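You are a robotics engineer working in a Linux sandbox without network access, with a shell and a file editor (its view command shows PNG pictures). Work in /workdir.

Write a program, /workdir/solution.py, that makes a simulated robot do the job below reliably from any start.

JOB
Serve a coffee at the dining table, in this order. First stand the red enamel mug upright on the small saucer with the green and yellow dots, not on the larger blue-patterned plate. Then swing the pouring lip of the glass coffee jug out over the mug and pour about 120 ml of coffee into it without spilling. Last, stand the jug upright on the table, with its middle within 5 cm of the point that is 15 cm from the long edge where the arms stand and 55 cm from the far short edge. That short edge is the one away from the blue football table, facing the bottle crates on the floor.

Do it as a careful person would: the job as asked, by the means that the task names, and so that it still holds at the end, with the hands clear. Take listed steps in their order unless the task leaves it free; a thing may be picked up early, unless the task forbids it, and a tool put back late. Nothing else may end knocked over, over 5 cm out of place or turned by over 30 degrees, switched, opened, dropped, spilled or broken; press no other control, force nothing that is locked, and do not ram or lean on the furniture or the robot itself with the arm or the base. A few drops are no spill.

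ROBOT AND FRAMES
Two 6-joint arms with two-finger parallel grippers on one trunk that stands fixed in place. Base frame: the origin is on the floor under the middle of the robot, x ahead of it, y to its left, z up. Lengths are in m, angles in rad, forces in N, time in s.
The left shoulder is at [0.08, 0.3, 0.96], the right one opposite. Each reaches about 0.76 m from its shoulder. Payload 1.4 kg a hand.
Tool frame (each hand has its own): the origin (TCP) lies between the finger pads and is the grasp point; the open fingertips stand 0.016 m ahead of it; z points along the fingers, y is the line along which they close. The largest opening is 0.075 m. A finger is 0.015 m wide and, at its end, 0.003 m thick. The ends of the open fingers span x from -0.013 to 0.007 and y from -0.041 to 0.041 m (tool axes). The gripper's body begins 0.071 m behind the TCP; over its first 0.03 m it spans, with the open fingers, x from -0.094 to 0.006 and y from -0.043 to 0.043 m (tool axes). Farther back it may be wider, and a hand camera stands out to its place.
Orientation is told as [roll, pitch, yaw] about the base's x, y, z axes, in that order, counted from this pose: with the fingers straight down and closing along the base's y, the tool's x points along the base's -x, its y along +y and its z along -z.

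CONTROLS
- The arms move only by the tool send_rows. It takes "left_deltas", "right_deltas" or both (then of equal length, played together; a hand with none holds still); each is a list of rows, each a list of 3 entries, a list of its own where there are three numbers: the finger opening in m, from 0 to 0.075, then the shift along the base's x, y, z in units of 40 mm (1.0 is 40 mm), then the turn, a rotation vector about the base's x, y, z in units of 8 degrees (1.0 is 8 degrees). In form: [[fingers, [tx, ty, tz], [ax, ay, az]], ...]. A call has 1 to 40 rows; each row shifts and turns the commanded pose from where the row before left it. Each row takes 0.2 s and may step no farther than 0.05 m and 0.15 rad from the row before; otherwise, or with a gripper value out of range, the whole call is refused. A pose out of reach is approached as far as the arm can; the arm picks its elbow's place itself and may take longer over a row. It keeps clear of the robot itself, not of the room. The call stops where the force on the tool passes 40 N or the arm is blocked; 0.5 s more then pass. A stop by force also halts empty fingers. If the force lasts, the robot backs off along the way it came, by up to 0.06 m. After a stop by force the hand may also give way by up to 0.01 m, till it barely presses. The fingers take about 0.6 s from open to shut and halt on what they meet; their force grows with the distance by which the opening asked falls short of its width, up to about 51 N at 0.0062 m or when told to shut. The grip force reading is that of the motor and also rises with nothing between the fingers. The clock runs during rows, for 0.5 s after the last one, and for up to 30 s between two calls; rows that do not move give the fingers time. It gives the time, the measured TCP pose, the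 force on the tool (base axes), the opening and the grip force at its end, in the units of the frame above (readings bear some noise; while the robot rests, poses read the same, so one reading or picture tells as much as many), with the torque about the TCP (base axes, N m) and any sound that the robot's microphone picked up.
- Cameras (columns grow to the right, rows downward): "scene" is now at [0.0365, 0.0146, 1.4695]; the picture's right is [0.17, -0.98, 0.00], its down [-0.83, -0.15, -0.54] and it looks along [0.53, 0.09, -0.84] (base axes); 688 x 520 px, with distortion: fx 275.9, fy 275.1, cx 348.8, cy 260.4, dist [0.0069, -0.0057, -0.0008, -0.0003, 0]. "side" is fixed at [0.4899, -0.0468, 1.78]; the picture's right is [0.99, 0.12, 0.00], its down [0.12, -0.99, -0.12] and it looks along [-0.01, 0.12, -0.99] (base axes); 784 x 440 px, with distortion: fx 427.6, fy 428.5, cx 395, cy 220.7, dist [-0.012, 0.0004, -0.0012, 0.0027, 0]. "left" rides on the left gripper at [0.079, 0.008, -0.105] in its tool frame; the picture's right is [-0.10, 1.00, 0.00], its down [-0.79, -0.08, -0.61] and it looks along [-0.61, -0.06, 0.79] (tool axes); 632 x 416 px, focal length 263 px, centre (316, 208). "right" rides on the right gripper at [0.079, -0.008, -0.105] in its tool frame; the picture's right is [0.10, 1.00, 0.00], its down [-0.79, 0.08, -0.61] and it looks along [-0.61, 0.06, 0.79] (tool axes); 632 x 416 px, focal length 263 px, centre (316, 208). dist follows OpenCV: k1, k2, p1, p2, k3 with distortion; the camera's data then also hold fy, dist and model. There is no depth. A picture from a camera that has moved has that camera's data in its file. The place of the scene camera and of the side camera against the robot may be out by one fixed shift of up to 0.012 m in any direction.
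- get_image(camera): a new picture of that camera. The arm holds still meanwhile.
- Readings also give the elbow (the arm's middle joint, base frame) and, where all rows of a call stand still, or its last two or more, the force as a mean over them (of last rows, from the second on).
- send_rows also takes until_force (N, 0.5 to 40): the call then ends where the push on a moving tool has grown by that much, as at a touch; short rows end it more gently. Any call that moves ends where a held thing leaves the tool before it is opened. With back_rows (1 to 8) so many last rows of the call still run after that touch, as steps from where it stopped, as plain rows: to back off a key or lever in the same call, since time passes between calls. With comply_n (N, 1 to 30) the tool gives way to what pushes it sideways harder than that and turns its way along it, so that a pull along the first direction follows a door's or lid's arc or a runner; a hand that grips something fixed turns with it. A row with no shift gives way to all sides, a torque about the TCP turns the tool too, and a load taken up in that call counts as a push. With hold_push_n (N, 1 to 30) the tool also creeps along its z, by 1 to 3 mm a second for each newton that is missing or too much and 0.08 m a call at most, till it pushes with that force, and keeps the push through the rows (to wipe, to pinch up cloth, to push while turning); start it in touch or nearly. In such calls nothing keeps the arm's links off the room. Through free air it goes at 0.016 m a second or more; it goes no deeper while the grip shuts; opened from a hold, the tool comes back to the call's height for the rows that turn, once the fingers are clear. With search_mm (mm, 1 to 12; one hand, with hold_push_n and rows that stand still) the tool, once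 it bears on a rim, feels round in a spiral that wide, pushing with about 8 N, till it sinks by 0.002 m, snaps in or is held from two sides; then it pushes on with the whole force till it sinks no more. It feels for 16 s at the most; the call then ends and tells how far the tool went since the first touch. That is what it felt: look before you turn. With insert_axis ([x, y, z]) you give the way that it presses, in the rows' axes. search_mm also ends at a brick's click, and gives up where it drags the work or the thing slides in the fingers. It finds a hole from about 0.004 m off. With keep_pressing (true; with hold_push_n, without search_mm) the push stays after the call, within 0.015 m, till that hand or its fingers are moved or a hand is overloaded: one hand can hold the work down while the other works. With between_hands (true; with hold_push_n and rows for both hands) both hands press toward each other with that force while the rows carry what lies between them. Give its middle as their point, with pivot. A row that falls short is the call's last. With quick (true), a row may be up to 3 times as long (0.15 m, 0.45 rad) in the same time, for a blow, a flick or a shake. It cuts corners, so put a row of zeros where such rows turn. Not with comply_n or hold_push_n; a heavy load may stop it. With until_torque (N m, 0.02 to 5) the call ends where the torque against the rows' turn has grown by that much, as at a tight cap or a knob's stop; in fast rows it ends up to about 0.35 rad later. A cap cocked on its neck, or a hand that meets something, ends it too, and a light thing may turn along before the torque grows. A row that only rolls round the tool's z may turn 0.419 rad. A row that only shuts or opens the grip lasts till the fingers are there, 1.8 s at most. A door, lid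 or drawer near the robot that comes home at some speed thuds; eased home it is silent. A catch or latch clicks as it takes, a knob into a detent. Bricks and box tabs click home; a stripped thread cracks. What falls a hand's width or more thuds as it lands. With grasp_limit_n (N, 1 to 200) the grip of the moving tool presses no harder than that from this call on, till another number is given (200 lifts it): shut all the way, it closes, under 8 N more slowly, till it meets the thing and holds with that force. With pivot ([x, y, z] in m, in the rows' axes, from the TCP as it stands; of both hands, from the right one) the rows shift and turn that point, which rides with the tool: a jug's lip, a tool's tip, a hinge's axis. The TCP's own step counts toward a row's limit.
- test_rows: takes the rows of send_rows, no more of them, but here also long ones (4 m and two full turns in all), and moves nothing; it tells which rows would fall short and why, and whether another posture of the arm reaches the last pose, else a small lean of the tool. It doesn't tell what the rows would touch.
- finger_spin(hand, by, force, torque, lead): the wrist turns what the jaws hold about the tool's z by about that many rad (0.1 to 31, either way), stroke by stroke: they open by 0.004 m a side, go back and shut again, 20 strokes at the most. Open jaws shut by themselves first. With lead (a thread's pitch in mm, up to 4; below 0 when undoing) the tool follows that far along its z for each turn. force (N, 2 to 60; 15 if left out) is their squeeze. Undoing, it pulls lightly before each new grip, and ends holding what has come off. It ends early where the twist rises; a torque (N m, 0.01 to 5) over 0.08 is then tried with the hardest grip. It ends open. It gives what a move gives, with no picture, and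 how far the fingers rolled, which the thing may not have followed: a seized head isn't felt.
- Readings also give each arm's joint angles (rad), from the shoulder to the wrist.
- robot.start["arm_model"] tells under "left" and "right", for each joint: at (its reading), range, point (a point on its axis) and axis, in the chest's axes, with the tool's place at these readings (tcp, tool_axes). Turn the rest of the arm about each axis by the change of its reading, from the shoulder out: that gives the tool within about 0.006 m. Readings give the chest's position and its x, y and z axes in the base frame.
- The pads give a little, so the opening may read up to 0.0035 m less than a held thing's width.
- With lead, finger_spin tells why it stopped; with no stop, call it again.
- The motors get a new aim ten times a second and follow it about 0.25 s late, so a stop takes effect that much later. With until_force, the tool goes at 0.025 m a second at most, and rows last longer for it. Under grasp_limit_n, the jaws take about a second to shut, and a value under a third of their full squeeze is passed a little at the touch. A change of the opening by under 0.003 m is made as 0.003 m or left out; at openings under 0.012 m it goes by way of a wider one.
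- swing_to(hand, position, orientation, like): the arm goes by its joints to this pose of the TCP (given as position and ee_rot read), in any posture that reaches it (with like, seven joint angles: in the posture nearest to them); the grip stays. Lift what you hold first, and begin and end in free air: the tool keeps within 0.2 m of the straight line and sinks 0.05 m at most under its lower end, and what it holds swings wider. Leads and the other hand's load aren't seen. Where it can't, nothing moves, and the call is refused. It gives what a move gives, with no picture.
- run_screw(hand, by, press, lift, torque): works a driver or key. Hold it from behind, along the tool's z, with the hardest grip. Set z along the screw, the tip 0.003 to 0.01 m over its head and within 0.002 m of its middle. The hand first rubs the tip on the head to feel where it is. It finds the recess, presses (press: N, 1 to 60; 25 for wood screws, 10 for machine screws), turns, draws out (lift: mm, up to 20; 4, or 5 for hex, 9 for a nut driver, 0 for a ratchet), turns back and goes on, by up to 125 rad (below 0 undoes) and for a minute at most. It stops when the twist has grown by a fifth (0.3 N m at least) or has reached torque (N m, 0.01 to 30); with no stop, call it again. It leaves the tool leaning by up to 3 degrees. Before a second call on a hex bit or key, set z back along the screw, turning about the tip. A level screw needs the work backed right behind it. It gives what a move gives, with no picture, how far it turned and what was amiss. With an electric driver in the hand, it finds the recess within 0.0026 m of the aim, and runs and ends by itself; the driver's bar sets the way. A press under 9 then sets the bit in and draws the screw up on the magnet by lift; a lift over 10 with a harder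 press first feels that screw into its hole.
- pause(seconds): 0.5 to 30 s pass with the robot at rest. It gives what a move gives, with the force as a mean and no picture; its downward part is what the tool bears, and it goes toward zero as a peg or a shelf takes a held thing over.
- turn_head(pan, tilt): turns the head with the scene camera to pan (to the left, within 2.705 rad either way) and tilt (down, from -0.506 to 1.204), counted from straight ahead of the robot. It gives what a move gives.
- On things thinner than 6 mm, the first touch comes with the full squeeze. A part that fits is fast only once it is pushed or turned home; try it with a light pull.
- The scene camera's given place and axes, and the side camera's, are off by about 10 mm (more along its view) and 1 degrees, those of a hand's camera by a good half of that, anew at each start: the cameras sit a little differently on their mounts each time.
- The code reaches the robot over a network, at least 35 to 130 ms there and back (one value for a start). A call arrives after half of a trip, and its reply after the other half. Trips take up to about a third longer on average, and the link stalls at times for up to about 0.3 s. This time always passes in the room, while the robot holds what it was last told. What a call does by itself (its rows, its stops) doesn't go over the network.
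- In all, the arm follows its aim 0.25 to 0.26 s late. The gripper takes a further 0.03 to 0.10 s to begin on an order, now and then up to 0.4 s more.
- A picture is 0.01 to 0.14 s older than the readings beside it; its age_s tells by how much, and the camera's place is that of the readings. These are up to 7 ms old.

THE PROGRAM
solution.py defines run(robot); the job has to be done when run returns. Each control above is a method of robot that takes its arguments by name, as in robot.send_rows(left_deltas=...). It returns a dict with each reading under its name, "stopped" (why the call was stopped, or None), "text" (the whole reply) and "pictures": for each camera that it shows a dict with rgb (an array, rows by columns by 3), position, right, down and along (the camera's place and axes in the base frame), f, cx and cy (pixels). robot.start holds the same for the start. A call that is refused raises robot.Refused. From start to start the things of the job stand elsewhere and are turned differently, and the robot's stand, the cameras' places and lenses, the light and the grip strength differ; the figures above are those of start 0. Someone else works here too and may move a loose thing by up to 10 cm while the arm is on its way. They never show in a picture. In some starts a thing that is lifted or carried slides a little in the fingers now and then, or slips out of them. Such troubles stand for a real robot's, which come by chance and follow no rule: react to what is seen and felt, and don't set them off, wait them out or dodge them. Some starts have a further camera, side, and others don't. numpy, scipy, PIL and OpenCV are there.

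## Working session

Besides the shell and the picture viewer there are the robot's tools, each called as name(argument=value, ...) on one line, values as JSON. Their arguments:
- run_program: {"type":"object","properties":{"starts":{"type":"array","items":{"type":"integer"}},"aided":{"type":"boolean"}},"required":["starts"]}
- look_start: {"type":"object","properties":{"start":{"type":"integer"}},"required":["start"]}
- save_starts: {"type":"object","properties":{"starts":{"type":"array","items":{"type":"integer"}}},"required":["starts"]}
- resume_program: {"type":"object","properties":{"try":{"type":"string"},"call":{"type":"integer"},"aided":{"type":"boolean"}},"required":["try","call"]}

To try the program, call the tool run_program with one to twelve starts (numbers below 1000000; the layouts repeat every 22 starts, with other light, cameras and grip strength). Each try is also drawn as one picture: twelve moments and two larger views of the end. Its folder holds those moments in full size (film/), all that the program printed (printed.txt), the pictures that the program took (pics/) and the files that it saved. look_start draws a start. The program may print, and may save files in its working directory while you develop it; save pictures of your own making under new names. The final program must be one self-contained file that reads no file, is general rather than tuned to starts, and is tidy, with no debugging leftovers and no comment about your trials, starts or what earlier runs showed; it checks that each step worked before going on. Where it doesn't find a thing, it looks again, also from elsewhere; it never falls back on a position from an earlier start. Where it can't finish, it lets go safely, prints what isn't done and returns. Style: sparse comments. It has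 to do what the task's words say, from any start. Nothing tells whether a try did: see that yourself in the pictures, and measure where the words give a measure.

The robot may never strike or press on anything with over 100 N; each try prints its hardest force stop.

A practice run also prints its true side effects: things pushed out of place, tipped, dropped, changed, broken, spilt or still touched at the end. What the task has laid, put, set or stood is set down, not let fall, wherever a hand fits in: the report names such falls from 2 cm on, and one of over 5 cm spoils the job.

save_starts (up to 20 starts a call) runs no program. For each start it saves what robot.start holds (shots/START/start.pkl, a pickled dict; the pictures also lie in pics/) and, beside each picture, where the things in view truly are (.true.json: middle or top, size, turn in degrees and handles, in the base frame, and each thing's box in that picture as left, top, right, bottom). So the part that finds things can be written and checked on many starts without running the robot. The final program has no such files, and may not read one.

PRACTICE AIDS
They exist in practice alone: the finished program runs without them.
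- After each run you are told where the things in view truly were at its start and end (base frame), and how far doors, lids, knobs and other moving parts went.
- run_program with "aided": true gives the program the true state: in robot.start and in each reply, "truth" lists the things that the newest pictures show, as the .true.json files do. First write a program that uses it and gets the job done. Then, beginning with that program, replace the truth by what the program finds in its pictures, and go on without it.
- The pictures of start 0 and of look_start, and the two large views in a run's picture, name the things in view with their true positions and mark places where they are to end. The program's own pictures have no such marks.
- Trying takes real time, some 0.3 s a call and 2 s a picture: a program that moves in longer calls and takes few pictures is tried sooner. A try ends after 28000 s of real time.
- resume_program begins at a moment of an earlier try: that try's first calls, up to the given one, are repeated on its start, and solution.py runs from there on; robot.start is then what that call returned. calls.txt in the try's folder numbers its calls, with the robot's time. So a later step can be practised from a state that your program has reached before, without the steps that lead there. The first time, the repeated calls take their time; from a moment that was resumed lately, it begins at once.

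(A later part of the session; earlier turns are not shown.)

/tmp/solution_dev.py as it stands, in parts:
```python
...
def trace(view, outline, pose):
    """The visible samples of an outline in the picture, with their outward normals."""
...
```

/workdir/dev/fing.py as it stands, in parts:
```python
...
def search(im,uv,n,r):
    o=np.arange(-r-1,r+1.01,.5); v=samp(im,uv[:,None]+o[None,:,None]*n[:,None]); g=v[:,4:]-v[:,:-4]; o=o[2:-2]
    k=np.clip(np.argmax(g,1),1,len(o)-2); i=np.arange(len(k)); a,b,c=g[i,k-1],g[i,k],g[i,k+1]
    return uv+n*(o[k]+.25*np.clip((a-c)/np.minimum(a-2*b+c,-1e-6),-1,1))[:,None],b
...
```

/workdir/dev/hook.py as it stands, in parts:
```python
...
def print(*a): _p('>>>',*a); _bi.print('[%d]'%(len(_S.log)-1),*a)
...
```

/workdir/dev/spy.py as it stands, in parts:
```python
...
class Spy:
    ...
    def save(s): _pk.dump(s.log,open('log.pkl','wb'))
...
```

```bash
cd /workdir && python -c "
from PIL import Image
ns=['098_scene','101_right','112_right','114_right','119_left','128_scene']
M=Image.new('RGB',(1500,760))
for i,n in enumerate(ns):
    im=Image.open('runs/099_start208/pics/'+n+'.png').convert('RGB')
    if 'scene' not in n: im=im.rotate(180)
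    im=im.resize((500,int(im.height*500/im.width)),Image.BICUBIC); M.paste(im,(500*(i%3),380*(i//3)))
M.save('v/a.png')"; cat dev/hook.py; cat dev/variant.py; cat runs/089_start149/solution.py | tail -120
```

```text
import pickle as _pk, time as _time, traceback as _tb, sys as _sys, builtins as _bi
np.set_printoptions(precision=3,suppress=True,linewidth=200)
class Spy:
    def __init__(s,robot):
        s._r=robot; s.start=robot.start; s.Refused=robot.Refused; s.log=[('start',dict(robot.start))]; s.T={}; s.t=0; s._note(robot.start)
    def _note(s,r):
        s.t=r.get('time',s.t)
        for t in r.get('truth',[]) or []: s.T[t['name']]=t
    def __getattr__(s,n):
        f=getattr(s._r,n)
        def g(**k):
            r=f(**k); d=dict(r); d['args']=k; s.log.append(('pic' if n=='get_image' else n,d)); s._note(r)
            odd=[(key[:5],str(r[key])[:110]) for key in r if ('reach' in key or 'sound' in key or key=='stopped') and r[key]]
            if odd: _p('!!',odd)
            return r
        return g
_S=None; _L=[]; _POUR=[]
def _p(*a): _L.append(' '.join(map(str,('[%d %.0fs]'%(len(_S.log)-1,_S.t),*a))))
def print(*a): _p('>>>',*a); _bi.print('[%d]'%(len(_S.log)-1),*a)
def _D(x): return int(round(np.degrees(x)))
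def _PS(p): return '(%.3f %.3f %.3f y%d t%d)'%(*p.p,_D(p.yaw),_D(p.tilt))
def _mm(v): return np.round(np.asarray(v)*1000).astype(int)
def _wrap(cls,name,after=None,before=None):
    f=getattr(cls,name) if cls else globals()[name]
    def g(*a,**k):
        if before: before(*a,**k)
        r=f(*a,**k)
        if after: after(r,*a,**k)
        return r
    setattr(cls,name,g) if cls else globals().__setitem__(name,g)
_Q=[0]; _SEEN={}; _J=[None]
_wrap(None,'fit_near',lambda r,*a,**k:_Q.__setitem__(0,r.quality))
_wrap(None,'best_of',lambda r,*a,**k:_Q.__setitem__(0,r.quality))
_wrap(None,'fit_mount',lambda r,h,p:_p('mount',h,'q%.2f'%r.quality))
_wrap(None,'find_table',lambda r,v:_p('table',_PS(r.pose),'q%.2f'%r.quality))
_wrap(Job,'survey',lambda r,j:(_J.__setitem__(0,j),_p('survey',*[t.name+_PS(t.pose) for t in j.things],'goal',j.table(JUG_GOAL)[:2],'depth %.1f'%(1e3*j.depths[-1]))))
def _true(n):
    t=_S.T[n]
    if n=='coffee jug': return Pose(t['centre'],turn(Z,rad(t['yaw']+90))@turn(Y,rad(t['tilt'])))@Pose([0.0275,0,-0.0525])
    return upright([*t['centre'][:2],t['foot_top_z'][0]],rad(t['yaw']))@Pose([-0.0185*(n=='enamel mug'),0,0])
_see=see
def see(v,t,o,g,w,*x):
    try: r=_see(v,t,o,g,w,*x)
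    except Trouble: _p('  see FAIL',t.name,'q%.2f'%_Q[0]); raise
    _SEEN[t.name]=r
    if t.name=='jug' and o is jug_mouth:
        x='true %s tilt %s'%(_mm(_true('coffee jug')(JUG_LIP)-_true('enamel mug')(MUG_TOP*Z)),_S.T['coffee jug']['tilt']) if 'coffee jug' in _S.T else ''
        _p('  lip q%.2f'%_Q[0],_mm(lowest_of_rim(r)-_J[0].mug.pose(MUG_TOP*Z)),'tilt %.1f'%np.degrees(r.tilt),'guess %.1f'%np.degrees(g.tilt),x)
    else: _p('  see',t.name,'q%.2f'%_Q[0],_mm(r.p-g.p),'y%d'%_D(wrap(r.yaw-g.yaw)),'t%.1f'%np.degrees(r.tilt),*([_mm(_SEEN['mug'].p-r(SEAT))] if t.name=='saucer' else []))
    return r
_wrap(Job,'take',lambda r,j,a,t,h,g,*x:_p('took',t.name,a.hand,'w',a.width,'off',_mm(r.p-g.p),np.round(np.degrees(turn_vector(r.R@g.R.T))),'offset',_mm(a.offset)))
_wrap(None,'rocked',lambda r,room,a,t,h,g,route:(lambda x:x and _p('rocked',x))(_D(np.arcsin(-r.up[2])-np.arcsin(-g.up[2]))))
_wrap(Job,'shift',None,lambda j,t,s,*x:_p('shift',t.name,s.arm.hand,'cost %.1f'%s.cost,'dip',_D(np.arcsin(-s.grip.up[2])),'head',_D(heading((t.pose@s.grip).up)),'->',_PS(s.route[-1]),s.whole))
_wrap(Job,'carry',lambda r,j,a,*x,**k:_p('carried',a.hand,'w',a.width,'err',_mm(a.pose.p-a.aim.p),np.round(np.degrees(step(a.aim,a.pose)[1])),'gap',_mm(norm(a.pose.p-a.command.p)),'F',j.rig.state[a.hand+'_contact_force']))
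_wrap(None,'plan_pour',lambda r,*a:_p('plan',r.arm.hand,'cost %.1f'%r.cost,'az',_D(r.azimuth),'dip',_D(np.arcsin(-r.grip.up[2]))))
_wrap(None,'coffee_in_mug',lambda r,*a:_p('  ml %.1f'%r))
def _dose(j,a,poses):
    f=_sys._getframe(2).f_locals; h,az,rest,amount=f['held'],f['azimuth'],f['tilt'],f['extra']*ML_PER_RAD
    _POUR.append(round(j.poured))
    _p('dose',np.round(amount),'had %.1f'%j.poured,'onset %.1f'%np.degrees(j.onset),'rest %.1f'%np.degrees(rest),'felt %.1f'%np.degrees((a.common(a.pose)@h.inverse).tilt),'seen %.1f'%np.degrees(_SEEN['jug'].tilt),'true',_S.T.get('coffee jug',{}).get('tilt'),'w',a.width,'gap',_mm(norm(a.pose.p-a.command.p)),'az',_D(az),'slack %.2f'%slack(a.hand,poses,a.load).min())
_wrap(Job,'dose',None,_dose)
_run=run
def run(robot):
    global _S
    _S=Spy(robot); t0=_time.process_time()
    try: _run(_S)
    except Exception: _tb.print_exc(file=_sys.stdout)
    finally:
        _pk.dump(_S.log,open('log.pkl','wb')); print('END cpu %.0f'%(_time.process_time()-t0),'ml',_POUR,_J[0] and round(_J[0].poured)); open('trace.txt','w').write('\n'.join(_L)+'\n')
_wrap(Arm,'regain_track',None,lambda a:(a.adrift or norm(a.pose.p-a.aim.p)>0.007) and _p('REGAIN',a.hand,a.adrift,_mm(a.pose.p-a.aim.p),np.round(np.degrees(step(a.aim,a.pose)[1]))))
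# variant.py run call "patch": rows of the carry after that call, under patched code
import sys,os; os.environ['OLD']=sys.argv[1]
exec(open('dev/off.py').read())
n=int(sys.argv[2]); 
_call=Rig.call
def call(s,c,**k):
    if s.robot._i==n: pickle.dump(k,open('dev/rows.pkl','wb')); print(len(list(k.values())[0]),'rows')
    return _call(s,c,**k)
Rig.call=call
_pc=plan_carry; K={}
def plan_carry(room,arm,jug,grip,stand,over,lean=LEAN):
    return _pc(room,arm,jug,grip,stand,over,K.get('lean',lean) if room.rig.robot._i==n else lean)
exec(sys.argv[3])
job_at(sys.argv[1],n)
import pickle
def run(robot):
    k=pickle.load(open('/workdir/dev/rows.pkl','rb')); h=list(k)[0][:-7]
    r=robot.send_rows(**k); p=robot.get_image(camera=h); pickle.dump([0,('pic',dict(p))],open('log.pkl','wb'))
    print(r[h+'_width'],[(t['centre'],t['yaw'],t['tilt']) for t in r.get('truth',[]) if t['name']=='coffee jug'],r['stopped'])
```

View /workdir/v/a.png

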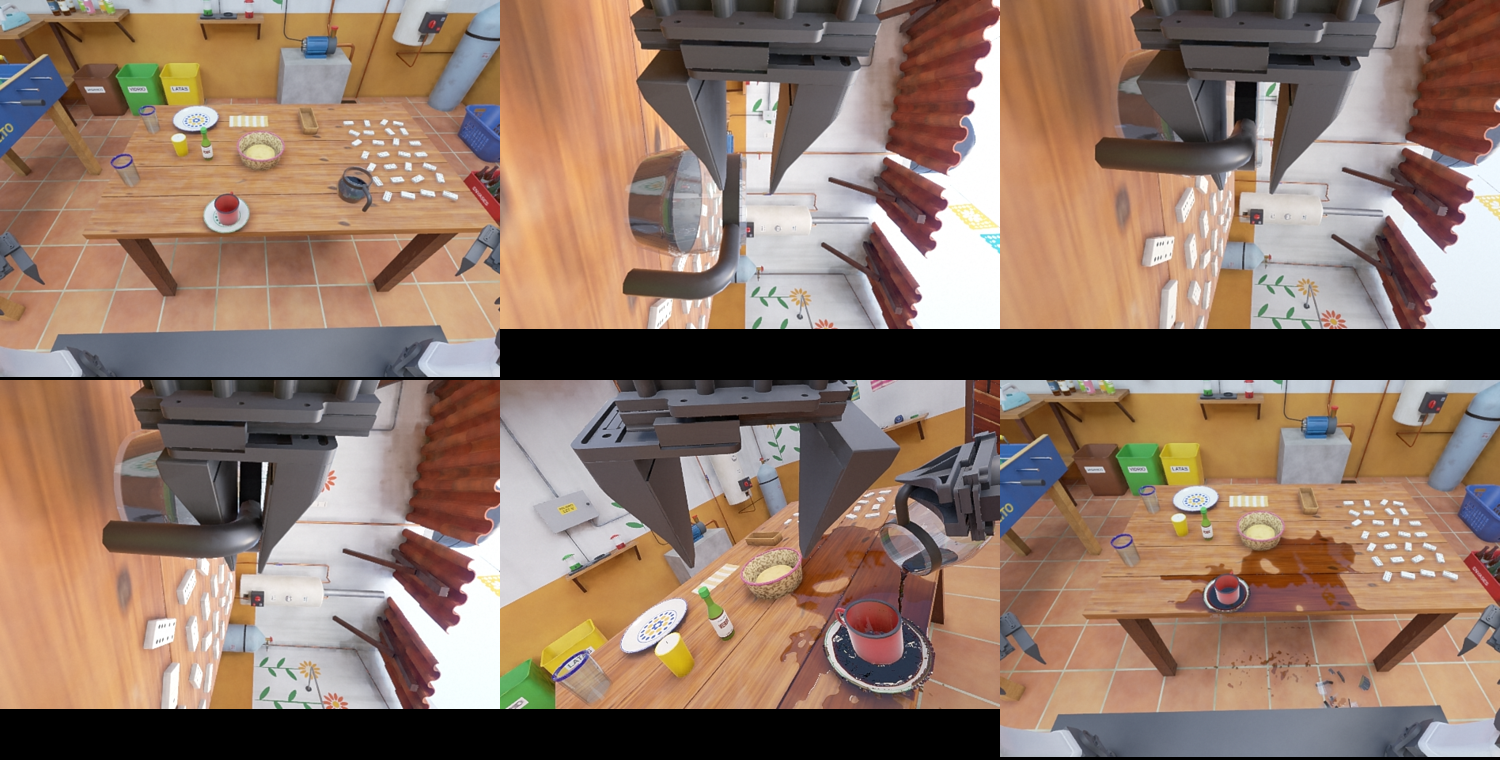

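```bash
cd /workdir && ls . old dev && ls runs | cut -d_ -f1 | uniq -c | awk '{printf "%s:%s ",$2,$1}'; echo; for r in runs/*/; do if [ -f $r/trace.txt ] && grep -q "slipped in" $r/trace.txt; then echo -n "$(basename $r) "; fi; done; echo; cat dev/off.py
```

```text
.:
dev
kin.py
mk
old
pics
runs
shots
solution.py
src
start0
summ.py
v

dev:
base.py
c_handle.py
c_lips.py
c_takes.py
c_ways.py
collect.py
data.py
digest.py
e1.py
e10.py
e11.py
e12.py
e13.py
e14.py
e15.py
e16.py
e17.py
e18.py
e2.py
e3.py
e4.py
e5.py
e6.py
e7.py
e8.py
e9.py
feas.py
feas2.py
feas3.py
feas4.py
feas5.py
feas6.py
feas7.py
fing.py
firstdose.py
fits.py
hook.py
kinx.py
layouts.json
level.py
levels.pkl
lib.py
liplib.py
logt.py
mont.py
mounts.pkl
mounts1.txt
mounts2.pkl
off.py
pourlib.py
replay.py
replay.txt
res.py
rows.pkl
rp.sh
shape.py
show.py
spots.py
spy.py
sub.py
t_33.py
t_askew.py
t_askew2.py
t_bias.py
t_dose.py
t_fill.py
t_first.py
t_flow.py
t_goal.py
t_grip.py
t_handle.py
t_handle2.py
t_handle3.py
t_handle4.py
t_j4.py
t_j6.py
t_j6b.py
t_job.py
t_lean.py
t_level.py
t_lip.py
t_lip2.py
t_lip3.py
t_lip4.py
t_lip5.py
t_lip6.py
t_lip7.py
t_lip8.py
t_lipA.py
t_lipS.py
t_liperr.py
t_margin.py
t_margin2.py
t_mask.py
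t_meet.py
t_ml.py
t_ml2.py
t_mount.py
t_mugh.py
t_on.py
t_oor.py
t_park.py
t_plan.py
t_put.py
t_put2.py
t_reach.py
t_rel.py
t_right.py
t_room.py
t_scene.py
t_seatw.py
t_see.py
t_see2.py
t_slip.py
t_slip2.py
t_slips.py
t_slips2.py
t_slips3.py
t_spot.py
t_stand.py
t_tab.py
t_takes.py
t_tilt.py
t_tw.py
t_ways.py
t_wedge.py
topple.py
try13.sh
variant.py
vs.py
wv.py
x_stop.py
zoom.py

old:
sol024.py
sol030.py
solution_090.py
src1
src10
src11
src2
src3
src4
src5
src6
src7
src8
src9
003:1 004:1 005:3 006:12 007:1 008:1 009:1 010:1 011:1 012:1 013:1 014:1 015:1 016:1 017:1 018:1 019:1 020:1 021:1 022:1 023:1 024:6 025:3 026:10 027:1 028:1 029:1 030:1 031:1 032:1 033:1 034:1 035:1 036:1 037:1 038:1 039:1 040:1 041:1 042:4 043:1 044:1 045:1 046:1 047:1 048:1 049:1 050:6 051:1 052:1 053:8 054:1 055:12 056:1 057:1 058:1 059:1 060:4 061:12 062:2 063:8 064:12 065:12 066:1 067:12 068:1 069:12 070:1 071:12 072:12 073:12 074:12 075:12 076:12 077:1 078:1 079:1 080:1 081:1 082:1 083:1 084:1 085:1 086:1 087:1 088:1 089:1 090:12 091:1 092:12 093:1 094:1 095:1 096:12 097:12 098:12 099:12 
055_start32 055_start36 055_start39 055_start40 060_start40 061_start47 062_start45 064_start53 064_start59 067_start76 069_start89 069_start92 070_start76 073_start130 076_start161 098_start195 
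# offline replay: job_at(run, n) runs the current sources on the log and stops before call n+1
import sys,pickle,glob,time,builtins
import os
_s=open(os.environ['OLD']+'/solution.py').read().split('import pickle as _pk')[0] if os.environ.get('OLD') else ''.join(open(f).read() for f in sorted(glob.glob('src/[a-f]_*.py')))
exec(_s)
np.set_printoptions(precision=3,suppress=True,linewidth=200)
class Stop(BaseException): pass
class Log:
    class Refused(Exception): pass
    def __init__(s,run,n): s._log=pickle.load(open(run+'/log.pkl','rb')); s._n=n; s._i=0; s.start=s._log[0][1]
    def __getattr__(s,name):
        def g(**k):
            s._i+=1
            if s._i>s._n or s._i>=len(s._log): raise Stop
            while s._log[s._i][0]=='pic' and (name!='get_image' or s._log[s._i][1]['args']!=k): s._i+=1
            kind,d=s._log[s._i]
            assert kind==('pic' if name=='get_image' else name),(s._i,kind,name)
            return {x:y for x,y in d.items() if x!='args'}
        return g
JOBS=[]
_init=Job.__init__
def _i2(s,r): _init(s,r); JOBS.append(s)
Job.__init__=_i2
def job_at(r,n):
    try: run(Log(r,n))
    except Stop: pass
    return JOBS[-1]
def D(x): return np.round(np.degrees(x)).astype(int)
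def PS(p): return '(%.3f %.3f %.3f y%d)'%(*p.p,D(p.yaw))
```

```bash
cd /workdir && grep -n "took jug\|carried\|>>>\|!!" runs/098_start200/trace.txt | cut -c1-200 | head -30; for d in old/*; do echo $d $(grep -h -A3 "def handle_grip" -r $d 2>/dev/null | grep '"""' | head -1); done
```

```text
12:[28 37s] carried left w 0.0081 err [ 2  0 11] [-1. -1. -0.] gap 7 F [-6.0, 5.9, -1.4]
25:[56 84s] took jug right w 0.0067 off [3 3 2] [-0.  1. -3.] offset [ -9 -20  17]
26:[59 94s] carried right w 0.0386 err [ 3  1 -6] [-0.  0. -0.] gap 6 F [5.1, -1.8, 0.1]
34:[76 121s] took jug right w 0.0151 off [2 2 0] [-0. -1. -1.] offset [-21 -20  24]
35:[77 128s] carried right w 0.0165 err [ 5  2 22] [ 5. -5. -0.] gap 42 F [3.4, 1.8, -7.5]
40:[85 164s] carried right w 0.0478 err [ 2 -3 27] [ 0. -5. -4.] gap 28 F [2.9, -0.8, 7.3]
41:[85 164s] >>> the jug is not where it was expected
42:[95 178s] >>> the jug is not to be seen on the table
43:[105 191s] >>> the jug is not to be seen on the table
44:[115 203s] >>> the jug is not to be seen on the table
45:[125 215s] >>> the jug is not to be seen on the table
46:[135 227s] >>> the jug is not to be seen on the table
47:[145 240s] >>> the jug is not to be seen on the table
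48:[155 252s] >>> the jug is not to be seen on the table
49:[165 264s] >>> the jug is not to be seen on the table
50:[175 277s] >>> the jug is not to be seen on the table
51:[175 277s] >>> Not done: the coffee is not poured
52:[175 277s] >>> Not done: the jug is not in its place
53:[175 277s] >>> END cpu 64 ml [] 3
old/sol024.py """Fingers above and below the handle's top bar, from the side that faces the robot."""
old/sol030.py """Fingers above and below the handle's top bar, from the side that faces the robot."""
old/solution_090.py """Fingers above and below the whole of the handle's top bar, from the side that faces the robot."""
old/src1
old/src10 """Fingers above and below the whole of the handle's top bar, from the side that faces the robot."""
old/src11 """Fingers above and below the whole of the handle's top bar, from the side that faces the robot."""
old/src2 """Fingers above and below the handle's top bar, from the side that faces the robot."""
old/src3 """Fingers above and below the whole of the handle's top bar, from the side that faces the robot."""
old/src4 """Fingers above and below the whole of the handle's top bar, from the side that faces the robot."""
old/src5 """Fingers above and below the whole of the handle's top bar, from the side that faces the robot."""
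old/src6 """Fingers above and below the whole of the handle's top bar, from the side that faces the robot."""
old/src7 """Fingers above and below the whole of the handle's top bar, from the side that faces the robot."""
old/src8 """Fingers above and below the whole of the handle's top bar, from the side that faces the robot."""
old/src9 """Fingers above and below the whole of the handle's top bar, from the side that faces the robot."""
```

```bash
cd /workdir && for f in t_slips3 x_stop t_wedge t_lean t_grip; do echo "## $f"; head -c 1500 dev/$f.py; echo; done; for r in runs/07[7-9]_* runs/08* runs/091* runs/09[345]*; do echo "== $r $(head -c 400 $r/printed.txt | tr '\n' '|')"; done
```

```text
## t_slips3
import glob,re,sys,os,pickle
exec(open('src/a_math.py').read())
bar,across=turn(Y,rad(27))@X,turn(Y,rad(27))@Z
def P(d,h): return Pose(d[h+'_position'],Rotation.from_euler('xyz',d[h+'_ee_rot']).as_matrix()@FINGERS_DOWN)
R=[]
for r in sorted(glob.glob('runs/0[5-7]*_start*')):
    if not os.path.exists(r+'/trace.txt') or int(r[5:8])>76: continue
    T=open(r+'/trace.txt').read().split('\n'); L=None
    for i,l in enumerate(T):
        m=re.search(r'\[(\d+) .*took jug (\w+) w (0\.01\d*) (.*)',l)
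        if m and float(m.group(3))>0.012:
            x=[re.search(r'\[(\d+) .*carried \w+ w (0\.\d+) err (\[.*?\])',k) for k in T[i+1:i+4]]; x=[k for k in x if k]
            if not x or float(x[0].group(2))>0.03: continue
            x=x[0]; w=float(x.group(2)); h=m.group(2)
            L=L or pickle.load(open(r+'/log.pkl','rb')); d=L[int(x.group(1))][1]; d0=L[int(m.group(1))-1][1]
            j=[t['tilt'] for t in d.get('truth',[]) or [] if t['name']=='coffee jug']
            if abs(w-float(m.group(3)))>0.0014 or j and j[0]>40:
                s=lambda d:np.round(np.degrees(np.arcsin([-(P(d,h).R@a)[2] for a in (bar,across,Z)])))
                R.append((j[0] if j and j[0]>40 else 1e3*(w-float(m.group(3))),r[5:],'at grip',s(d0),'at end',s(d),m.group(4).split('offset')[0],d[h+'_gripper_force']))
for x in sorted(R,key=lambda x:x[0]): print('%.1f'%x[0],*x[1:])

## x_stop

class _Done(Exception): pass
def _stop(j,arm,held,az):
    t=_S.T['coffee jug']; v=arm.look()
    _bi.print('RESULT',_ARGS[1],'w',arm.gripped,arm.width,'tilt',t['tilt'],'yaw',t['yaw'],'aimed yaw',_D((arm.aim@held.inverse).yaw)-90,'err',_mm(arm.pose.p-arm.aim.p),'off',_mm(held.p-handle_grip(arm.hand,0).p))
    arm.load=NO_LOAD; raise SystemExit
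Job.pour=_stop
exec(_ARGS[1])
_run3=run
def run(robot):
    try: _run3(robot)
    except SystemExit: pass

## t_wedge
exec(open('dev/off.py').read())
import re
def P(d,h): return Pose(d[h+'_position'],Rotation.from_euler('xyz',d[h+'_ee_rot']).as_matrix()@FINGERS_DOWN)
for r in sys.argv[1:]:
    tr=open(r+'/trace.txt').read(); L=pickle.load(open(r+'/log.pkl','rb'))
    for m in re.finditer(r'\[(\d+) \d+s\] carried (\w+) w (0.0[12]\d*)',tr):
        if float(m.group(3))<0.018: continue
        n,h=int(m.group(1)),m.group(2); print(r,h)
        for i in range(n-2,n+11):
            k,d=L[i]
            if k!='send_rows' or h+'_deltas' not in d['args']: continue
            t=[x for x in d.get('truth',[]) or [] if x['name']=='coffee jug']
            if not t: continue
            t=t[0]; tool=P(d,h); nom=tool@handle_grip(h,0.06).inverse
            print('  ',i,len(d['args'][h+'_deltas']),'w',d[h+'_width'],'nominal yaw %d tilt %d'%(D(nom.yaw),D(np.arcsin(-nom.R[2,0]))),'true yaw %d tilt %d'%(t['yaw']+90,t['tilt']),'centre in nominal frame',np.round(1000*nom.inverse(np.array(t['centre']))).astype(int),t['centre'])
            if d[h+'_width']>0.07: break

## t_lean
s=open('dev/t_job.py').read()
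s=s.replace("    def carry(arm,thing,held,route,land):\n","""    def carry(arm,thing,held,route,land):
        if not land:
            load=Load(8.2,held.inverse(MIDDLE)); more=rad(np.arange(0,22,2)); out=[]
            for p in route:
                sl=slack(arm.hand,p@tipped(-more)@held,load); ok=np.logical_and.accumulate(sl>0.06); a=joints_for(arm.hand,braced(arm.hand,p@tipped(-more[-1])@held,load))[0]
                out.append('%d(j%d)'%(14+2*(ok.sum()-1),np.argmin(np.minimum(a-JOINT_LOW,JOINT_HIGH-a))+1))
            print('  LEAN',arm.hand,PS(route[0]),' '.join(out))
""")
exec(s)

## t_grip
import sys,glob,pickle,re
for r in sorted(sum((glob.glob('runs/%s_*/trace.txt'%a) for a in sys.argv[1:]),[])):
    T=open(r).read().split('\n'); L=pickle.load(open(r.replace('trace.txt','log.pkl'),'rb')); out=[]
    for a,b in zip(T,T[1:]):
        m=re.match(r'\[(\d+) .*took (\w+) (\w+) w (\S+) off (\[.*?\]) (\[.*?\])',a)
        if m:
            n=int(m[1]); w=float(m[4]); d=L[n-1][1]; w2=re.search(r' w (\S+)',b)
            out.append('%s%s F%.0f %.1f>%.1f'%(m[2][0],'H' if w>0.012 else '',d[m[3]+'_gripper_force'],w*1e3,float(w2[1])*1e3 if w2 else -1)+(' '+m[5]+m[6] if w>0.012 else ''))
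    print(r[5:16],' | '.join(o for o in out if 'H' in o))

== runs/077_start160 0 148.8 0.0151 52.1 [0.6364, -0.1369, 0.8486] [-0.2, -0.4, -1.6] [([0.587, -0.115, 0.813], 40.0, 0)] None|2 150.1 0.0151 51.8 [0.6369, -0.1359, 0.8523] [-0.1, 0.0, -7.7] [([0.588, -0.115, 0.814], 40.0, 1)] None|4 151.3 0.0151 51.9 [0.638, -0.1379, 0.8545] [-3.1, 0.0, -5.2] [([0.587, -0.113, 0.819], 40.0, 2)] None|6 152.4 0.0169 52.4 [0.6384, -0.1375, 0.8699] [0.8, -0.5, -6.7] [([0.586, -0.11, 0.83
== runs/078_start160 [18] the mug is not where it was expected|RESULT pass w 0.0151 0.0191 tilt 7 yaw -26.0 aimed yaw -24 err [ 1 -2 15] off [ 1  3 -3]|[81] END cpu 29 ml [] 0|
== runs/079_start160 147.7 153.7 0.0184 51.6 [0.4984, -0.0425, 1.0076] [([0.504, 0.014, 0.979], -26.0, 9)] None|
== runs/080_start160 147.7 154.5 0.0184 51.6 [0.4987, -0.0429, 1.0073] [([0.504, 0.014, 0.979], -26.0, 9)] None|
== runs/081_start149 166.3 174.5 0.0267 50.3 [0.4756, -0.1555, 1.0161] [([0.501, -0.124, 0.943], -37.0, 38)] None|
== runs/082_start149 169.4 0.0258 stopped in row 9 (right hand): the arm was blocked; the commanded pose is now the measured one|0 [([0.634, -0.346, 0.839], -12.0, 24)]|174.7 0.0258|
== runs/083_start149 168.6 0.0151 stopped in row 5 (right hand): the arm was blocked; the commanded pose is now the measured one|0 [([0.663, -0.403, 0.816], 4.0, 6)]|1 [([0.663, -0.403, 0.816], 4.0, 5)]|172.2 0.0151|
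== runs/084_start149 168.7 0.0151 None|0 [([0.673, -0.393, 0.849], 3.0, 13)]|172.3 0.0151|
== runs/085_start149 0.0252 [([0.485, -0.138, 0.939], -40.0, 64)] None|
== runs/086_start149 0.0241 [([0.511, -0.117, 0.947], -44.0, 18)] None|
== runs/087_start90 0.0198 [([0.553, -0.16, 0.958], -40.0, 7)] None|
== runs/088_start90 0.036 [([0.673, -0.283, 0.812], -41.0, 0)] None|
== runs/089_start149 0.0157 [([0.493, -0.137, 0.941], -42.0, 73)] None|
== runs/091_start149 0.0281 [([0.498, -0.121, 0.943], -44.0, 37)] None|
== runs/093_start271210 [119] END cpu 36 ml [0, 87] 127|
== runs/094_start271210 stopped None|left_position [0.5287, -0.0843, 0.911]|left_ee_rot [-0.005, -0.616, -0.457]|left_contact_force [-6.8, 5.6, -0.3]|left_ft_torque [-0.15, -0.09, 0.03]|left_width 0.0018|left_gripper_force 50.2|left_joint angles [0.71, 1.169, 0.0, 0.361, 1.009, 1.71, 0.208]|left_elbow [0.2591, 0.129, 1.063]|left hand out of reach, approached as far as the arm can row 8 (row 8: the arm is stretched; short
== runs/095_start271210 stopped None|left_position [0.543, -0.0654, 0.868]|left_ee_rot [-0.056, -0.665, -0.417]|left_contact_force [-6.4, 5.3, -1.2]|left_ft_torque [-0.11, -0.05, 0.03]|left_width 0.0076|left_gripper_force 50.2|left_joint angles [0.66, 0.988, 0.0, 0.908, 0.585, 1.665, 0.192]|left_elbow [0.2501, 0.153, 1.105]|left joints allow a turn about the tool's z of [2.269, -1.92]|[('enamel mug', [0.576, -0.012, 0.83
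```

```bash
cd /workdir && python - <<'E'
import glob,re
for r in sorted(glob.glob('runs/*/trace.txt')):
    if int(r[5:8])<55: continue
    L=open(r).read().split('\n')
    for i,l in enumerate(L):
        m=re.search(r'took jug (\w+) w ([\d.]+)',l)
        if m and float(m.group(2))>0.011:
            nxt=[x for x in L[i+1:i+3] if 'carried' in x]
            if nxt:
                w=float(re.search(r' w ([\d.]+)',nxt[0]).group(1))
                if abs(w-float(m.group(2)))>0.0012: print(r[5:-10],l[:75],'|',nxt[0][:95])
E
```

```text
055_start32 [152 256s] took jug right w 0.0148 off [4 5 0] [-1.  1. -1.] offset [ 11  - | [153 263s] carried right w 0.0252 err [ 3 -2  3] [ 2. -1. -0.] gap 55 F [1.4, 1.6, -8.0]
055_start32 [217 376s] took jug right w 0.0148 off [4 9 0] [-0.  1. -3.] offset [ 12  - | [218 383s] carried right w 0.0252 err [ 2 -1  7] [ 3. -2. -1.] gap 49 F [5.9, 5.8, -10.7]
055_start36 [74 119s] took jug right w 0.0148 off [6 2 1] [-1.  1.  0.] offset [-10  -4 | [75 126s] carried right w 0.0213 err [4 2 3] [ 1. -0.  0.] gap 52 F [3.1, 3.0, -8.3]
055_start39 [105 162s] took jug right w 0.015 off [5 1 0] [ 1. -0. -1.] offset [-9 16 1 | [106 169s] carried right w 0.0267 err [ 2 -1 13] [ 2. -2.  0.] gap 47 F [-1.7, -2.4, -4.0]
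055_start40 [84 135s] took jug right w 0.0147 off [4 0 0] [-0. -1. -1.] offset [-17  -5 | [85 142s] carried right w 0.0234 err [6 1 4] [ 1. -0. -0.] gap 58 F [4.5, 1.5, -7.5]
055_start40 [109 195s] took jug right w 0.0154 off [1 5 1] [-1. -1. -2.] offset [-18  - | [110 202s] carried right w 0.0221 err [3 2 4] [ 2. -1.  0.] gap 56 F [3.8, 0.4, -8.1]Traceback (most recent call last):
  File "<stdin>", line 10, in <module>
AttributeError: 'NoneType' object has no attribute 'group'
```

```bash
cd /workdir && sed -i "s/glob.glob('runs\/0\[5-7\]\*_start\*')/glob.glob('runs\/0[5-9]*_start*')/; s/ or int(r\[5:8\])>76/ or 76<int(r[5:8])<96/" dev/t_slips3.py && python dev/t_slips3.py 2>&1 | cut -c1-170; cat runs/077_start160/printed.txt; cat runs/077_start160/solution.py | tail -20
```

```text
3.0 050_start13 at grip [1. 6. 5.] at end [15.  6. -1.] off [1 5 1] [ 0.  0. -2.] 53.4
3.5 061_start41 at grip [ 0. 16. 14.] at end [16. 14.  6.] off [3 1 0] [ 1. -0. -2.]  60.6
4.4 064_start59 at grip [3. 8. 6.] at end [19.  8. -2.] off [2 3 0] [ 0. -1. -1.]  49.7
6.3 069_start89 at grip [-3. -3. -1.] at end [12. -3. -8.] off [-1  6  1] [-1. -1. -3.]  52.8
6.5 055_start36 at grip [ 6.  0. -3.] at end [21.  0. -9.] off [6 2 1] [-1.  1.  0.]  56.8
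6.7 055_start40 at grip [5. 8. 5.] at end [21.  8. -3.] off [1 5 1] [-1. -1. -2.]  56.6
7.4 069_start92 at grip [6. 8. 4.] at end [21.  7. -3.] off [ 1 -2  2] [ 0. -2.  1.]  52.2
7.4 076_start161 at grip [-0.  1.  1.] at end [15.  4. -3.] off [4 6 0] [ 2.  1. -3.]  59.5
8.7 055_start40 at grip [7. 9. 5.] at end [23.  8. -3.] off [4 0 0] [-0. -1. -1.]  55.5
8.8 060_start40 at grip [5. 8. 5.] at end [21.  8. -3.] off [4 1 1] [-1. -1. -0.]  55.8
9.1 064_start53 at grip [ 4. 10.  7.] at end [20.  9. -1.] off [ 2 -4  1] [-0. -1.  2.]  59.7
10.2 067_start76 at grip [1. 2. 1.] at end [18.  2. -6.] off [ 2  4 -2] [-2. -2. -0.]  56.1
10.2 070_start76 at grip [1. 2. 1.] at end [18.  2. -6.] off [ 2  4 -2] [-2. -2. -0.]  56.1
10.4 055_start32 at grip [-2.  1.  2.] at end [14.  1. -5.] off [4 5 0] [-1.  1. -1.]  56.1
10.4 055_start32 at grip [-4.  1.  2.] at end [13.  1. -5.] off [4 9 0] [-0.  1. -3.]  55.6
10.6 062_start45 at grip [-3. -3. -1.] at end [13. -3. -9.] off [4 3 0] [ 0.  1. -0.]  52.8
10.7 073_start130 at grip [2. 9. 7.] at end [16. 11.  2.] off [ 4  1 -1] [ 0. -1. -2.]  59.1
10.9 061_start47 at grip [2. 9. 7.] at end [18.  7. -2.] off [-1  3  0] [-1. -4. -1.]  54.9
11.7 055_start39 at grip [-0.  6.  5.] at end [17.  5. -3.] off [5 1 0] [ 1. -0. -1.]  51.4
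11.9 098_start195 at grip [ 0. 13. 11.] at end [15. 13.  4.] off [ 2  3 -2] [ 5. -1. -1.]  60.4
12.2 069_start89 at grip [-0. -2. -2.] at end [15. -1. -8.] off [5 4 0] [-0.  1. -1.]  53.0
66.0 076_start160 at grip [4. 7. 5.] at end [25.  6. -6.] off [1 3 0] [-1. -2. -1.]  52.1
72.0 069_start90 at grip [9. 7. 2.] at end [30.  5. -9.] off [1 4 0] [-0. -2. -1.]  59.3
72.0 098_start200 at grip [10.  8.  3.] at end [28. 12. -1.] off [2 2 0] [-0. -1. -1.]  60.1
77.0 075_start149 at grip [0. 8. 7.] at end [22.  6. -5.] off [ 3  2 -3] [ 2. -3. -1.]  50.6
0 148.8 0.0151 52.1 [0.6364, -0.1369, 0.8486] [-0.2, -0.4, -1.6] [([0.587, -0.115, 0.813], 40.0, 0)] None
2 150.1 0.0151 51.8 [0.6369, -0.1359, 0.8523] [-0.1, 0.0, -7.7] [([0.588, -0.115, 0.814], 40.0, 1)] None
4 151.3 0.0151 51.9 [0.638, -0.1379, 0.8545] [-3.1, 0.0, -5.2] [([0.587, -0.113, 0.819], 40.0, 2)] None
6 152.4 0.0169 52.4 [0.6384, -0.1375, 0.8699] [0.8, -0.5, -6.7] [([0.586, -0.11, 0.838], 37.0, 7)] None
8 153.6 0.0166 52.0 [0.6369, -0.1375, 0.8883] [2.8, -0.9, -9.8] [([0.584, -0.109, 0.86], 35.0, 10)] None
10 154.8 0.0166 51.4 [0.6218, -0.1283, 0.92] [5.9, -0.4, -11.5] [([0.573, -0.093, 0.892], 28.0, 11)] None
12 156.0 0.0166 52.4 [0.6069, -0.1181, 0.9488] [6.9, 2.1, -10.0] [([0.564, -0.076, 0.92], 21.0, 10)] None
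14 157.3 0.0166 52.2 [0.5895, -0.1068, 0.9763] [-0.4, -0.4, -5.0] [([0.554, -0.059, 0.948], 13.0, 11)] None
16 158.5 0.0166 52.1 [0.5695, -0.0926, 0.9931] [5.2, 1.8, -11.0] [([0.543, -0.041, 0.965], 4.0, 11)] None
18 159.7 0.0166 52.4 [0.5491, -0.0772, 1.0034] [1.9, 0.2, -6.0] [([0.531, -0.022, 0.976], -5.0, 12)] None
20 160.9 0.0166 51.7 [0.5235, -0.0632, 0.9996] [-3.3, -3.2, -7.1] [([0.514, -0.006, 0.972], -14.0, 12)] None
22 162.2 0.0166 51.5 [0.5064, -0.0475, 1.0098] [-3.6, -3.9, -4.5] [([0.507, 0.009, 0.984], -22.0, 13)] None
24 163.3 0.0166 51.7 [0.4986, -0.0419, 1.0083] [-3.9, -5.0, -5.0] [([0.503, 0.015, 0.983], -26.0, 13)] None
26 164.3 0.0166 52.1 [0.4986, -0.0417, 1.0082] [-2.8, -3.5, -4.5] [([0.503, 0.015, 0.983], -26.0, 13)] None
import pickle
def run(robot):
    L=pickle.load(open('/workdir/runs/076_start160/log.pkl','rb')); rows=L[80][1]['args']['right_deltas']; out=[('start',dict(robot.start))]
    for i in range(0,len(rows),2):
        r=robot.send_rows(right_deltas=rows[i:i+2]); p=robot.get_image(camera='right'); out.append(('pic',dict(p)))
        j=[t for t in r.get('truth',[]) if t['name']=='coffee jug']
        print(i,r['time'],r['right_width'],r['right_gripper_force'],r['right_position'],r['right_contact_force'],[(t['centre'],t['yaw'],t['tilt']) for t in j],r['stopped'])
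    pickle.dump(out,open('log.pkl','wb'))
```

```bash
cd /workdir && for f in dev/e[0-9]*.py dev/feas*.py; do echo "## $f $(wc -l < $f): $(grep -h -m3 '#' $f | cut -c1-140 | tr '\n' ' ')"; done; cat dev/t_job.py; cat dev/shape.py | head -30
```

```text
## dev/e1.py 18: 
## dev/e10.py 46: 
## dev/e11.py 54: 
## dev/e12.py 55: 
## dev/e13.py 18: 
## dev/e14.py 21: 
## dev/e15.py 21: 
## dev/e16.py 13: 
## dev/e17.py 7: 
## dev/e18.py 14: 
## dev/e2.py 39: 
## dev/e3.py 31: 
## dev/e4.py 21: 
## dev/e5.py 28: 
## dev/e6.py 11: 
## dev/e7.py 28: 
## dev/e8.py 32: 
## dev/e9.py 47: 
## dev/feas.py 25: 
## dev/feas2.py 36: 
## dev/feas3.py 21: 
## dev/feas4.py 39: 
## dev/feas5.py 17: 
## dev/feas6.py 15: 
## dev/feas7.py 27: 
exec(open('dev/t_plan.py').read().split("if __name__")[0]); exec(open('src/f_job.py').read())
LAY=json.load(open('dev/layouts.json'))
def D(x): return int(round(np.degrees(x)))
def PS(p): return '(%.2f %.2f %d)'%(*p.p[:2],D(p.yaw))
for r in sorted(glob.glob('runs/006_*'))+['runs/005_start0']:
    if len(sys.argv)>1 and r.split('start')[1] not in sys.argv[1:]: continue
    rig,room,things,v=setup(r); job=Job(Fake(rig.state)); job.rig=rig; job.room=room; job.table=room.table; job.things=job.mug,job.saucer,job.jug=things; job.strokes=0
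    print('==',r[14:],'mug',PS(job.mug.pose),'sau',PS(job.saucer.pose),'jug',PS(job.jug.pose))
    def shift(thing,s,onto=False):
        print('  shift',thing.name,s.arm.hand,'cost %.1f'%s.cost,'dip',D(np.arcsin(-s.grip.up[2])),'head',D(heading((thing.pose@s.grip).up)),'->',PS(s.route[-1]),s.whole,'%.1fs'%(time.time()-t0)); thing.pose=s.route[-1]
    job.shift=shift
    class Done(Exception): pass
    def take(arm,thing,hold,grip,route): return rocked(room,arm,thing,hold,grip,route)
    def carry(arm,thing,held,route,land):
        print('  carry',arm.hand,'from',PS(route[0]),'%.2f'%(route[0].p[2]-.76),'to',PS(route[-1]),'slack %.2f'%min(slack(arm.hand,p@held) for p in route),'%.1fs'%(time.time()-t0)); job.landed=route[-1]; arm.load=NO_LOAD if land else Load(8.2,held.inverse(MIDDLE))
    def pour(arm,held,az):
        plan=Pour(0,arm,held,az); rim=job.mug.pose(MUG_TOP*Z); ready=pouring(rim,az,READY_TILT); w,c=watch_pour(room,plan.arm,job.jug,rim,plan.grip,plan.azimuth); cam=w(rig.other(plan.arm).mount.p)-rim
        print('  pour',plan.arm.hand,'cost %.1f'%plan.cost,'az',D(plan.azimuth),'dip',D(np.arcsin(-plan.grip.up[2])),'watch %.1f'%c,'at',D(heading(cam)),'el',D(np.arcsin(cam[2]/norm(cam))),'d %.2f'%norm(cam),'shown',[round(float(L.shows(L.project(w.inverse(j(ring(0.055,0.1,24))))).mean()),2) for L in [rig.other(arm).lens] for j in pour_poses(rim,az)[1:3]],round(float(rig.other(arm).lens.shows(rig.other(arm).lens.project(w.inverse(rim+ring(0.05,0,24)))).mean()),2)); job.served=True; plan.arm.aim=ready@held
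    job.take=take; job.carry=carry; job.pour=pour; job.in_hand=lambda a,h:h; job.travel=lambda *a:0; Arm.width=0.015; job.let_go=lambda a:0
    for a in rig.arms: a.gripped=1; a.move=lambda *x,**k:0
    try:
      for w in (job.place_mug,job.serve,job.place_jug):
        for _ in range(7):
            t0=time.time()
            job.landed=None; done=w()
            if job.landed: job.jug.pose=job.landed
            if done: break
    except Trouble as e: print('  TROUBLE',e)
import sys,time; sys.path.insert(0,'dev')
from data import *
exec(open('src/a_math.py').read()+open('src/b_view.py').read())
np.set_printoptions(precision=4,suppress=True,linewidth=200)
MOUNT={k:Pose(*v) for k,v in pickle.load(open('dev/mounts2.pkl','rb')).items()}
def tool(r,h): return Pose(r[h+'_position'],Rotation.from_euler('xyz',r[h+'_ee_rot']).as_matrix()@FINGERS_DOWN)
def handview(s,h,p,r):
    v=View(p); T=v.pose@camera_mount(h).inverse; v.pose=T@MOUNT[s,h]; v.tool=T
    for b in hand_solids(r[h+'_width']): v.cover(T(b))
    return v
def mug(m):
    tube_r,top_r,low_r,foot_r,foot_z,rim_z,R=m
    def f(eye):
        a=heading(eye)
        return np.vstack([tube(*arc(R,rim_z,a,pi,36),tube_r,eye,DARK),
          tube(*line((0,0,0.012),(0,0,0.06),8),np.interp(0.012+(np.arange(8)+.5)*0.006,[0.01,0.07],[low_r,top_r]),eye,RED),
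          stroke(*arc(foot_r,foot_z,a,1.0,14),Z,RED)])
    return f
def jug(m):
    cr,c0,c1,hr,hz,hx,hb,br,bz,wr,tr,tz,slope=m
    def f(eye):
        a=heading(eye); side=pi/2-np.arcsin(min(cr/np.hypot(*eye[:2]),1))
        ang=(np.arange(4)+.5)/4*pi/2; k=0.016
        bend=np.c_[-hx+k-k*sin(ang),0*ang,hz-k+k*cos(ang)],np.c_[-cos(ang),0*ang,-sin(ang)]
        return np.vstack([stroke(*arc(cr,c0,a,side-.25,16),Z,SOOTY),stroke(*arc(cr,c1,a,side-.25,16),-Z,SOOTY),
          stroke(*arc(cr,c0,a+pi,1.0,12),Z,DARK),stroke(*arc(tr,tz,a+pi,1.2,16),-Z,DARK),
          tube(*line((0,0,c0),(0,0,c1),2),cr,eye,DARK),
          tube(*line((0,0,0.01),(0,0,0.04),5),np.interp(0.01+(np.arange(5)+.5)*0.006,[0.01,0.04],[wr-slope,wr]),eye,DARK),
          stroke(*arc(br,bz,a,0.9,10),Z,DARK),
          tube(*line((-0.056,0,hz),(-hx+k,0,hz),6),hr,eye,DARK),tube(*bend,hr,eye,DARK),tube(*line((-hx,0,hz-k),(-hx,0,hb+.004),8),hr,eye,DARK)])
```

```bash
cd /workdir && for r in runs/00[3-9]* runs/01* runs/02[0-3]*; do echo "== $r $(head -c 330 $r/printed.txt | tr '\n' '|')"; done | grep -v "006_" | cut -c1-300
```

```text
== runs/003_start1 <class 'list'> [{'name': 'enamel mug', 'centre': [0.534, 0.272, 0.799], 'size': [0.115, 0.078, 0.078], 'yaw': 64.0, 'tilt': 0, 'foot_top_z': [0.76, 0.838]}, {'name': 'painted saucer', 'centre': [0.551, 0.085, 0.772], 'size': [0.16, 0.152, 0.024], 'yaw': -96.0, 'tilt': 0, 'foot_top
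== runs/004_start1 look [0.4749 0.2671 0.9271] 0.8775686938506448|left cmd [0.4749 0.2671 0.9271] err [ 0.1564  0.216  -1.5863] [-0.0743  0.534  -0.0882] F [4.5, 0.7, 0.5] w 0.075 pics []|   T None {'name': 'enamel mug', 'centre': [0.534, 0.272, 0.799], 'size': [0.115, 0.078, 0.078], 'yaw': 64.0, 't
== runs/005_start0 left cmd [0.3775 0.2994 0.956 ] err [ 2.1  0.4 -6. ] [-0.0511  0.688   0.0002] F [0.0, -0.5, -2.4] w 0.075 pics []|left cmd [0.21 0.47 0.97] err [-0.6 -1.7 -0.4] [-0.0118  0.7688  0.1692] F [1.6, 1.8, -0.4] w 0.075 pics []|right cmd [ 0.3786 -0.3001  0.9546] err [-1.6 -0.4 -3.5] [
== runs/007_start1 at mug left t 5.4 err [ 0.2  0.2 -0.8] [ 0. -0.  0.] F [-3.8, 0.0, 0.8] [-0.02, 0.03, 0.01] w 0.0399 0.0 slack 1.23|   T enamel mug [0.536, 0.267, 0.799] yaw 62.0 tilt 0 [0.76, 0.838] {}|shut left t 7.3 err [ 2.2  0.  -0. ] [ 0.  -0.4  0.1] F [-3.4, 0.1, 0.8] [0.05, 0.09, 0.07] w 
== runs/008_start1 start t 37.3 [ 0.5589 -0.1564  0.8597] [ 76.3   1.  -91.2] q [ 0.295  0.738  2.311 -1.229  1.873  1.663] tau [ 0.13 -0.47 -0.72 -0.26  0.01 -0.07] F [-1.6, -0.8, -0.5] w 0.017 None []|3 N [0.008 0.003 0.031] t 39.9 [ 0.5593 -0.1567  0.8615] [ 76.5   1.1 -91.2] q [ 0.293  0.735  2.
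== runs/009_start1 --- 85 z|0 0.058 0.046 [ 0.     0.266 -0.348  0.037 -0.     0.005] [ 0.1  0.3  0.7  0.9 -0.   0. ] [3.5, -0.2, -0.6]|1 0.059 0.039 [ 0.     0.275 -0.357  0.045 -0.     0.005] [-0.6  1.3  1.9  1.9  0.2 -0. ] [7.7, 1.3, -0.1]|2 0.059 0.041 [ 0.     0.285 -0.38   0.055 -0.     0.005]
== runs/010_start1 start t 37.3 [ 0.5589 -0.1564  0.8597] [ 76.3   1.  -91.2] q [ 0.295  0.738  2.311 -1.229  1.873  1.663] tau [ 0.13 -0.47 -0.72 -0.26  0.01 -0.07] F [-1.6, -0.8, -0.5] w 0.017 None []|   lift None [ 0.5602 -0.157   0.889 ] 0.09|pause None [ 0.5614 -0.1569  0.8902] 0.089 [ 0.002 -0
== runs/011_start1 --- 35 z 0.5597355988640624|stopped in row 7 (right hand): the force on the tool passed its limit at 40 N (the readings are from after the stop); the commanded pose is now the measured one would be 0.041 0.004 [-0.003  0.152 -0.051 -0.103 -0.004 -0.005]|--- 60 z 1.1433164960607893
== runs/012_start1 0 None [ 0.5616 -0.1564  0.897 ] 0.084 0.273 [ 0.002 -0.054 -0.042 -0.155 -0.005  0.064] [-1.7, -0.3, -9.4] [-0.46, -0.28, -10.21] 0.19|0 stopped in row 4 (right hand): the arm was blocked; the commanded pose is now the measured one [ 0.5524 -0.1614  0.862 ] 0.116 0.412 [ 0.004 -0
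== runs/013_start1 --- 35 j2 0.002 3|21 0.103 0.315 [ 0.01   0.087  0.014  0.213  0.053 -0.03 ] 26.1 0.1|stopped in row 4 (right hand): the force on the tool passed  0.01 would be 0.113 0.335 [ 0.011  0.106  0.013  0.215  0.053 -0.029]|--- 35 j2 0.004 3|23 0.111 0.328 [ 0.014  0.094  0.029  0.201  0
== runs/014_start1 out | None [ 0.7317 -0.1749  0.9017] 0.082 10.1|pause | None [ 0.7318 -0.1751  0.9014] 0.082 7.6|rest 1 | stopped in row 1 (right hand): the arm was blocked [ 0.7232 -0.1789  0.8629] 0.122 2.5|   lift | stopped in row 14 (right hand): the arm was blocke [ 0.7359 -0.1747  0.864 ] 0
== runs/015_start4 --- 30 0.6220686987369939|None [ 0.7198 -0.2901  0.8321] 29.9 cam z 0.0554 0.01 [-0.4, -0.1, 2.1]|None [ 0.7199 -0.2904  0.8271] 29.7 cam z 0.05 0.011 [-0.5, -0.6, 1.4]|None [ 0.7196 -0.2905  0.8221] 29.7 cam z 0.045 0.012 [1.2, 0.1, 2.2]|None [ 0.7199 -0.2902  0.8169] 29.7 cam z 
== runs/016_start1 None|at jug right t 30.1 err [-0.7  0.4  1.1] [ 0.1  0.1 -0. ] F [-6.1, -0.3, 2.8] [0.04, -0.15, -0.02] w 0.05 0.2 slack 0.94|   T coffee jug [0.569, -0.125, 0.812] yaw 11.0 tilt 0 [0.76, 0.865] {}|shut right t 31.8 err [0.7 3.8 0.5] [ 0.7 -0.   0.7] F [-2.9, 0.4, 2.6] [0.01, -0.0
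== runs/017_start1 [-0.0813  0.0018  0.0949] [ 0.4226 -0.8865 -0.1884]|None|   see q 0.57 tool in jug [-0.1094  0.0476  0.0969] [ 0.4207 -0.8683 -0.2628] [ 0.0168  0.297  -0.9547]|   see q 0.6 tool in jug [-0.1065  0.0408  0.0974] [ 0.4389 -0.8783 -0.1898] [ 0.0576  0.2382 -0.9695]|at jug right t 33
== runs/018_start1 [-0.0813  0.0017  0.095 ] [ 0.4226 -0.8667 -0.265 ]|None|   see q 0.44 tool in jug [-0.1098  0.0515  0.1017] [ 0.4248 -0.8498 -0.312 ] [ 0.0293  0.3574 -0.9335]|   see q 0.52 tool in jug [-0.0961  0.0261  0.101 ] [ 0.4354 -0.8596 -0.2675] [ 0.0212  0.3069 -0.9515]|at jug right t 3
== runs/019_start1 -0.1282659942813087|   watch q 0.60 0.26 lip-mug [-25.  12.  90.] tilt 42.9|   true lip-mug [  0. -58.  22.] tilt 72|   watch q 0.59 0.25 lip-mug [23. -5. 57.] tilt 39.2|   true lip-mug [ 24. -69.  12.] tilt 71|   watch q 0.56 0.29 lip-mug [ 3.  6. 57.] tilt 40.3|   true lip-mug [
== runs/020_start1 GRIP 25 -0.0805 -0.002|   see q 0.44 tool in jug [-0.1093  0.0438  0.1003] [ 0.4058 -0.8611 -0.3065] [ 0.0321  0.3485 -0.9367]|   see q 0.48 tool in jug [-0.0891  0.0168  0.0975] [ 0.4571 -0.8475 -0.2699] [ 0.0197  0.313  -0.9495]|   see q 0.44 tool in jug [-0.0801  0.0001  0.0953
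== runs/021_start1 0.31260419167216336|   see q 0.46 tool in jug [-0.1038  0.0324  0.0975] [ 0.4073 -0.8471 -0.3414] [ 0.0132  0.3792 -0.9252]|   see q 0.47 tool in jug [-0.0861  0.0117  0.098 ] [ 0.4925 -0.8295 -0.2635] [-0.0037  0.3008 -0.9537]|   see q 0.49 tool in jug [-0.0817 -0.0031  0.0936] [
== runs/022_start1    see q 0.4 tool in jug [-0.101   0.0326  0.1014] [ 0.4188 -0.8379 -0.3502] [-0.0259  0.3744 -0.9269]|   see q 0.55 tool in jug [-0.094   0.0129  0.0946] [ 0.5037 -0.8291 -0.2426] [ 0.0486  0.3076 -0.9503]|   see q 0.51 tool in jug [-0.0805 -0.0037  0.0921] [ 0.4487 -0.8611 -0.23
== runs/023_start19 [4 4s] mount left q0.92|[8 9s] mount right q0.85|[10 10s] table (0.788 -0.349 0.760 y0 t0) q0.38|[11 10s] survey mug(0.582 0.169 0.760 y-99 t0) saucer(0.453 -0.151 0.760 y0 t0) jug(0.569 -0.430 0.760 y87 t0) goal [ 0.519 -0.52 ] onset 61.8|[11 10s] shift mug left cost 0.4 dip 58 
```

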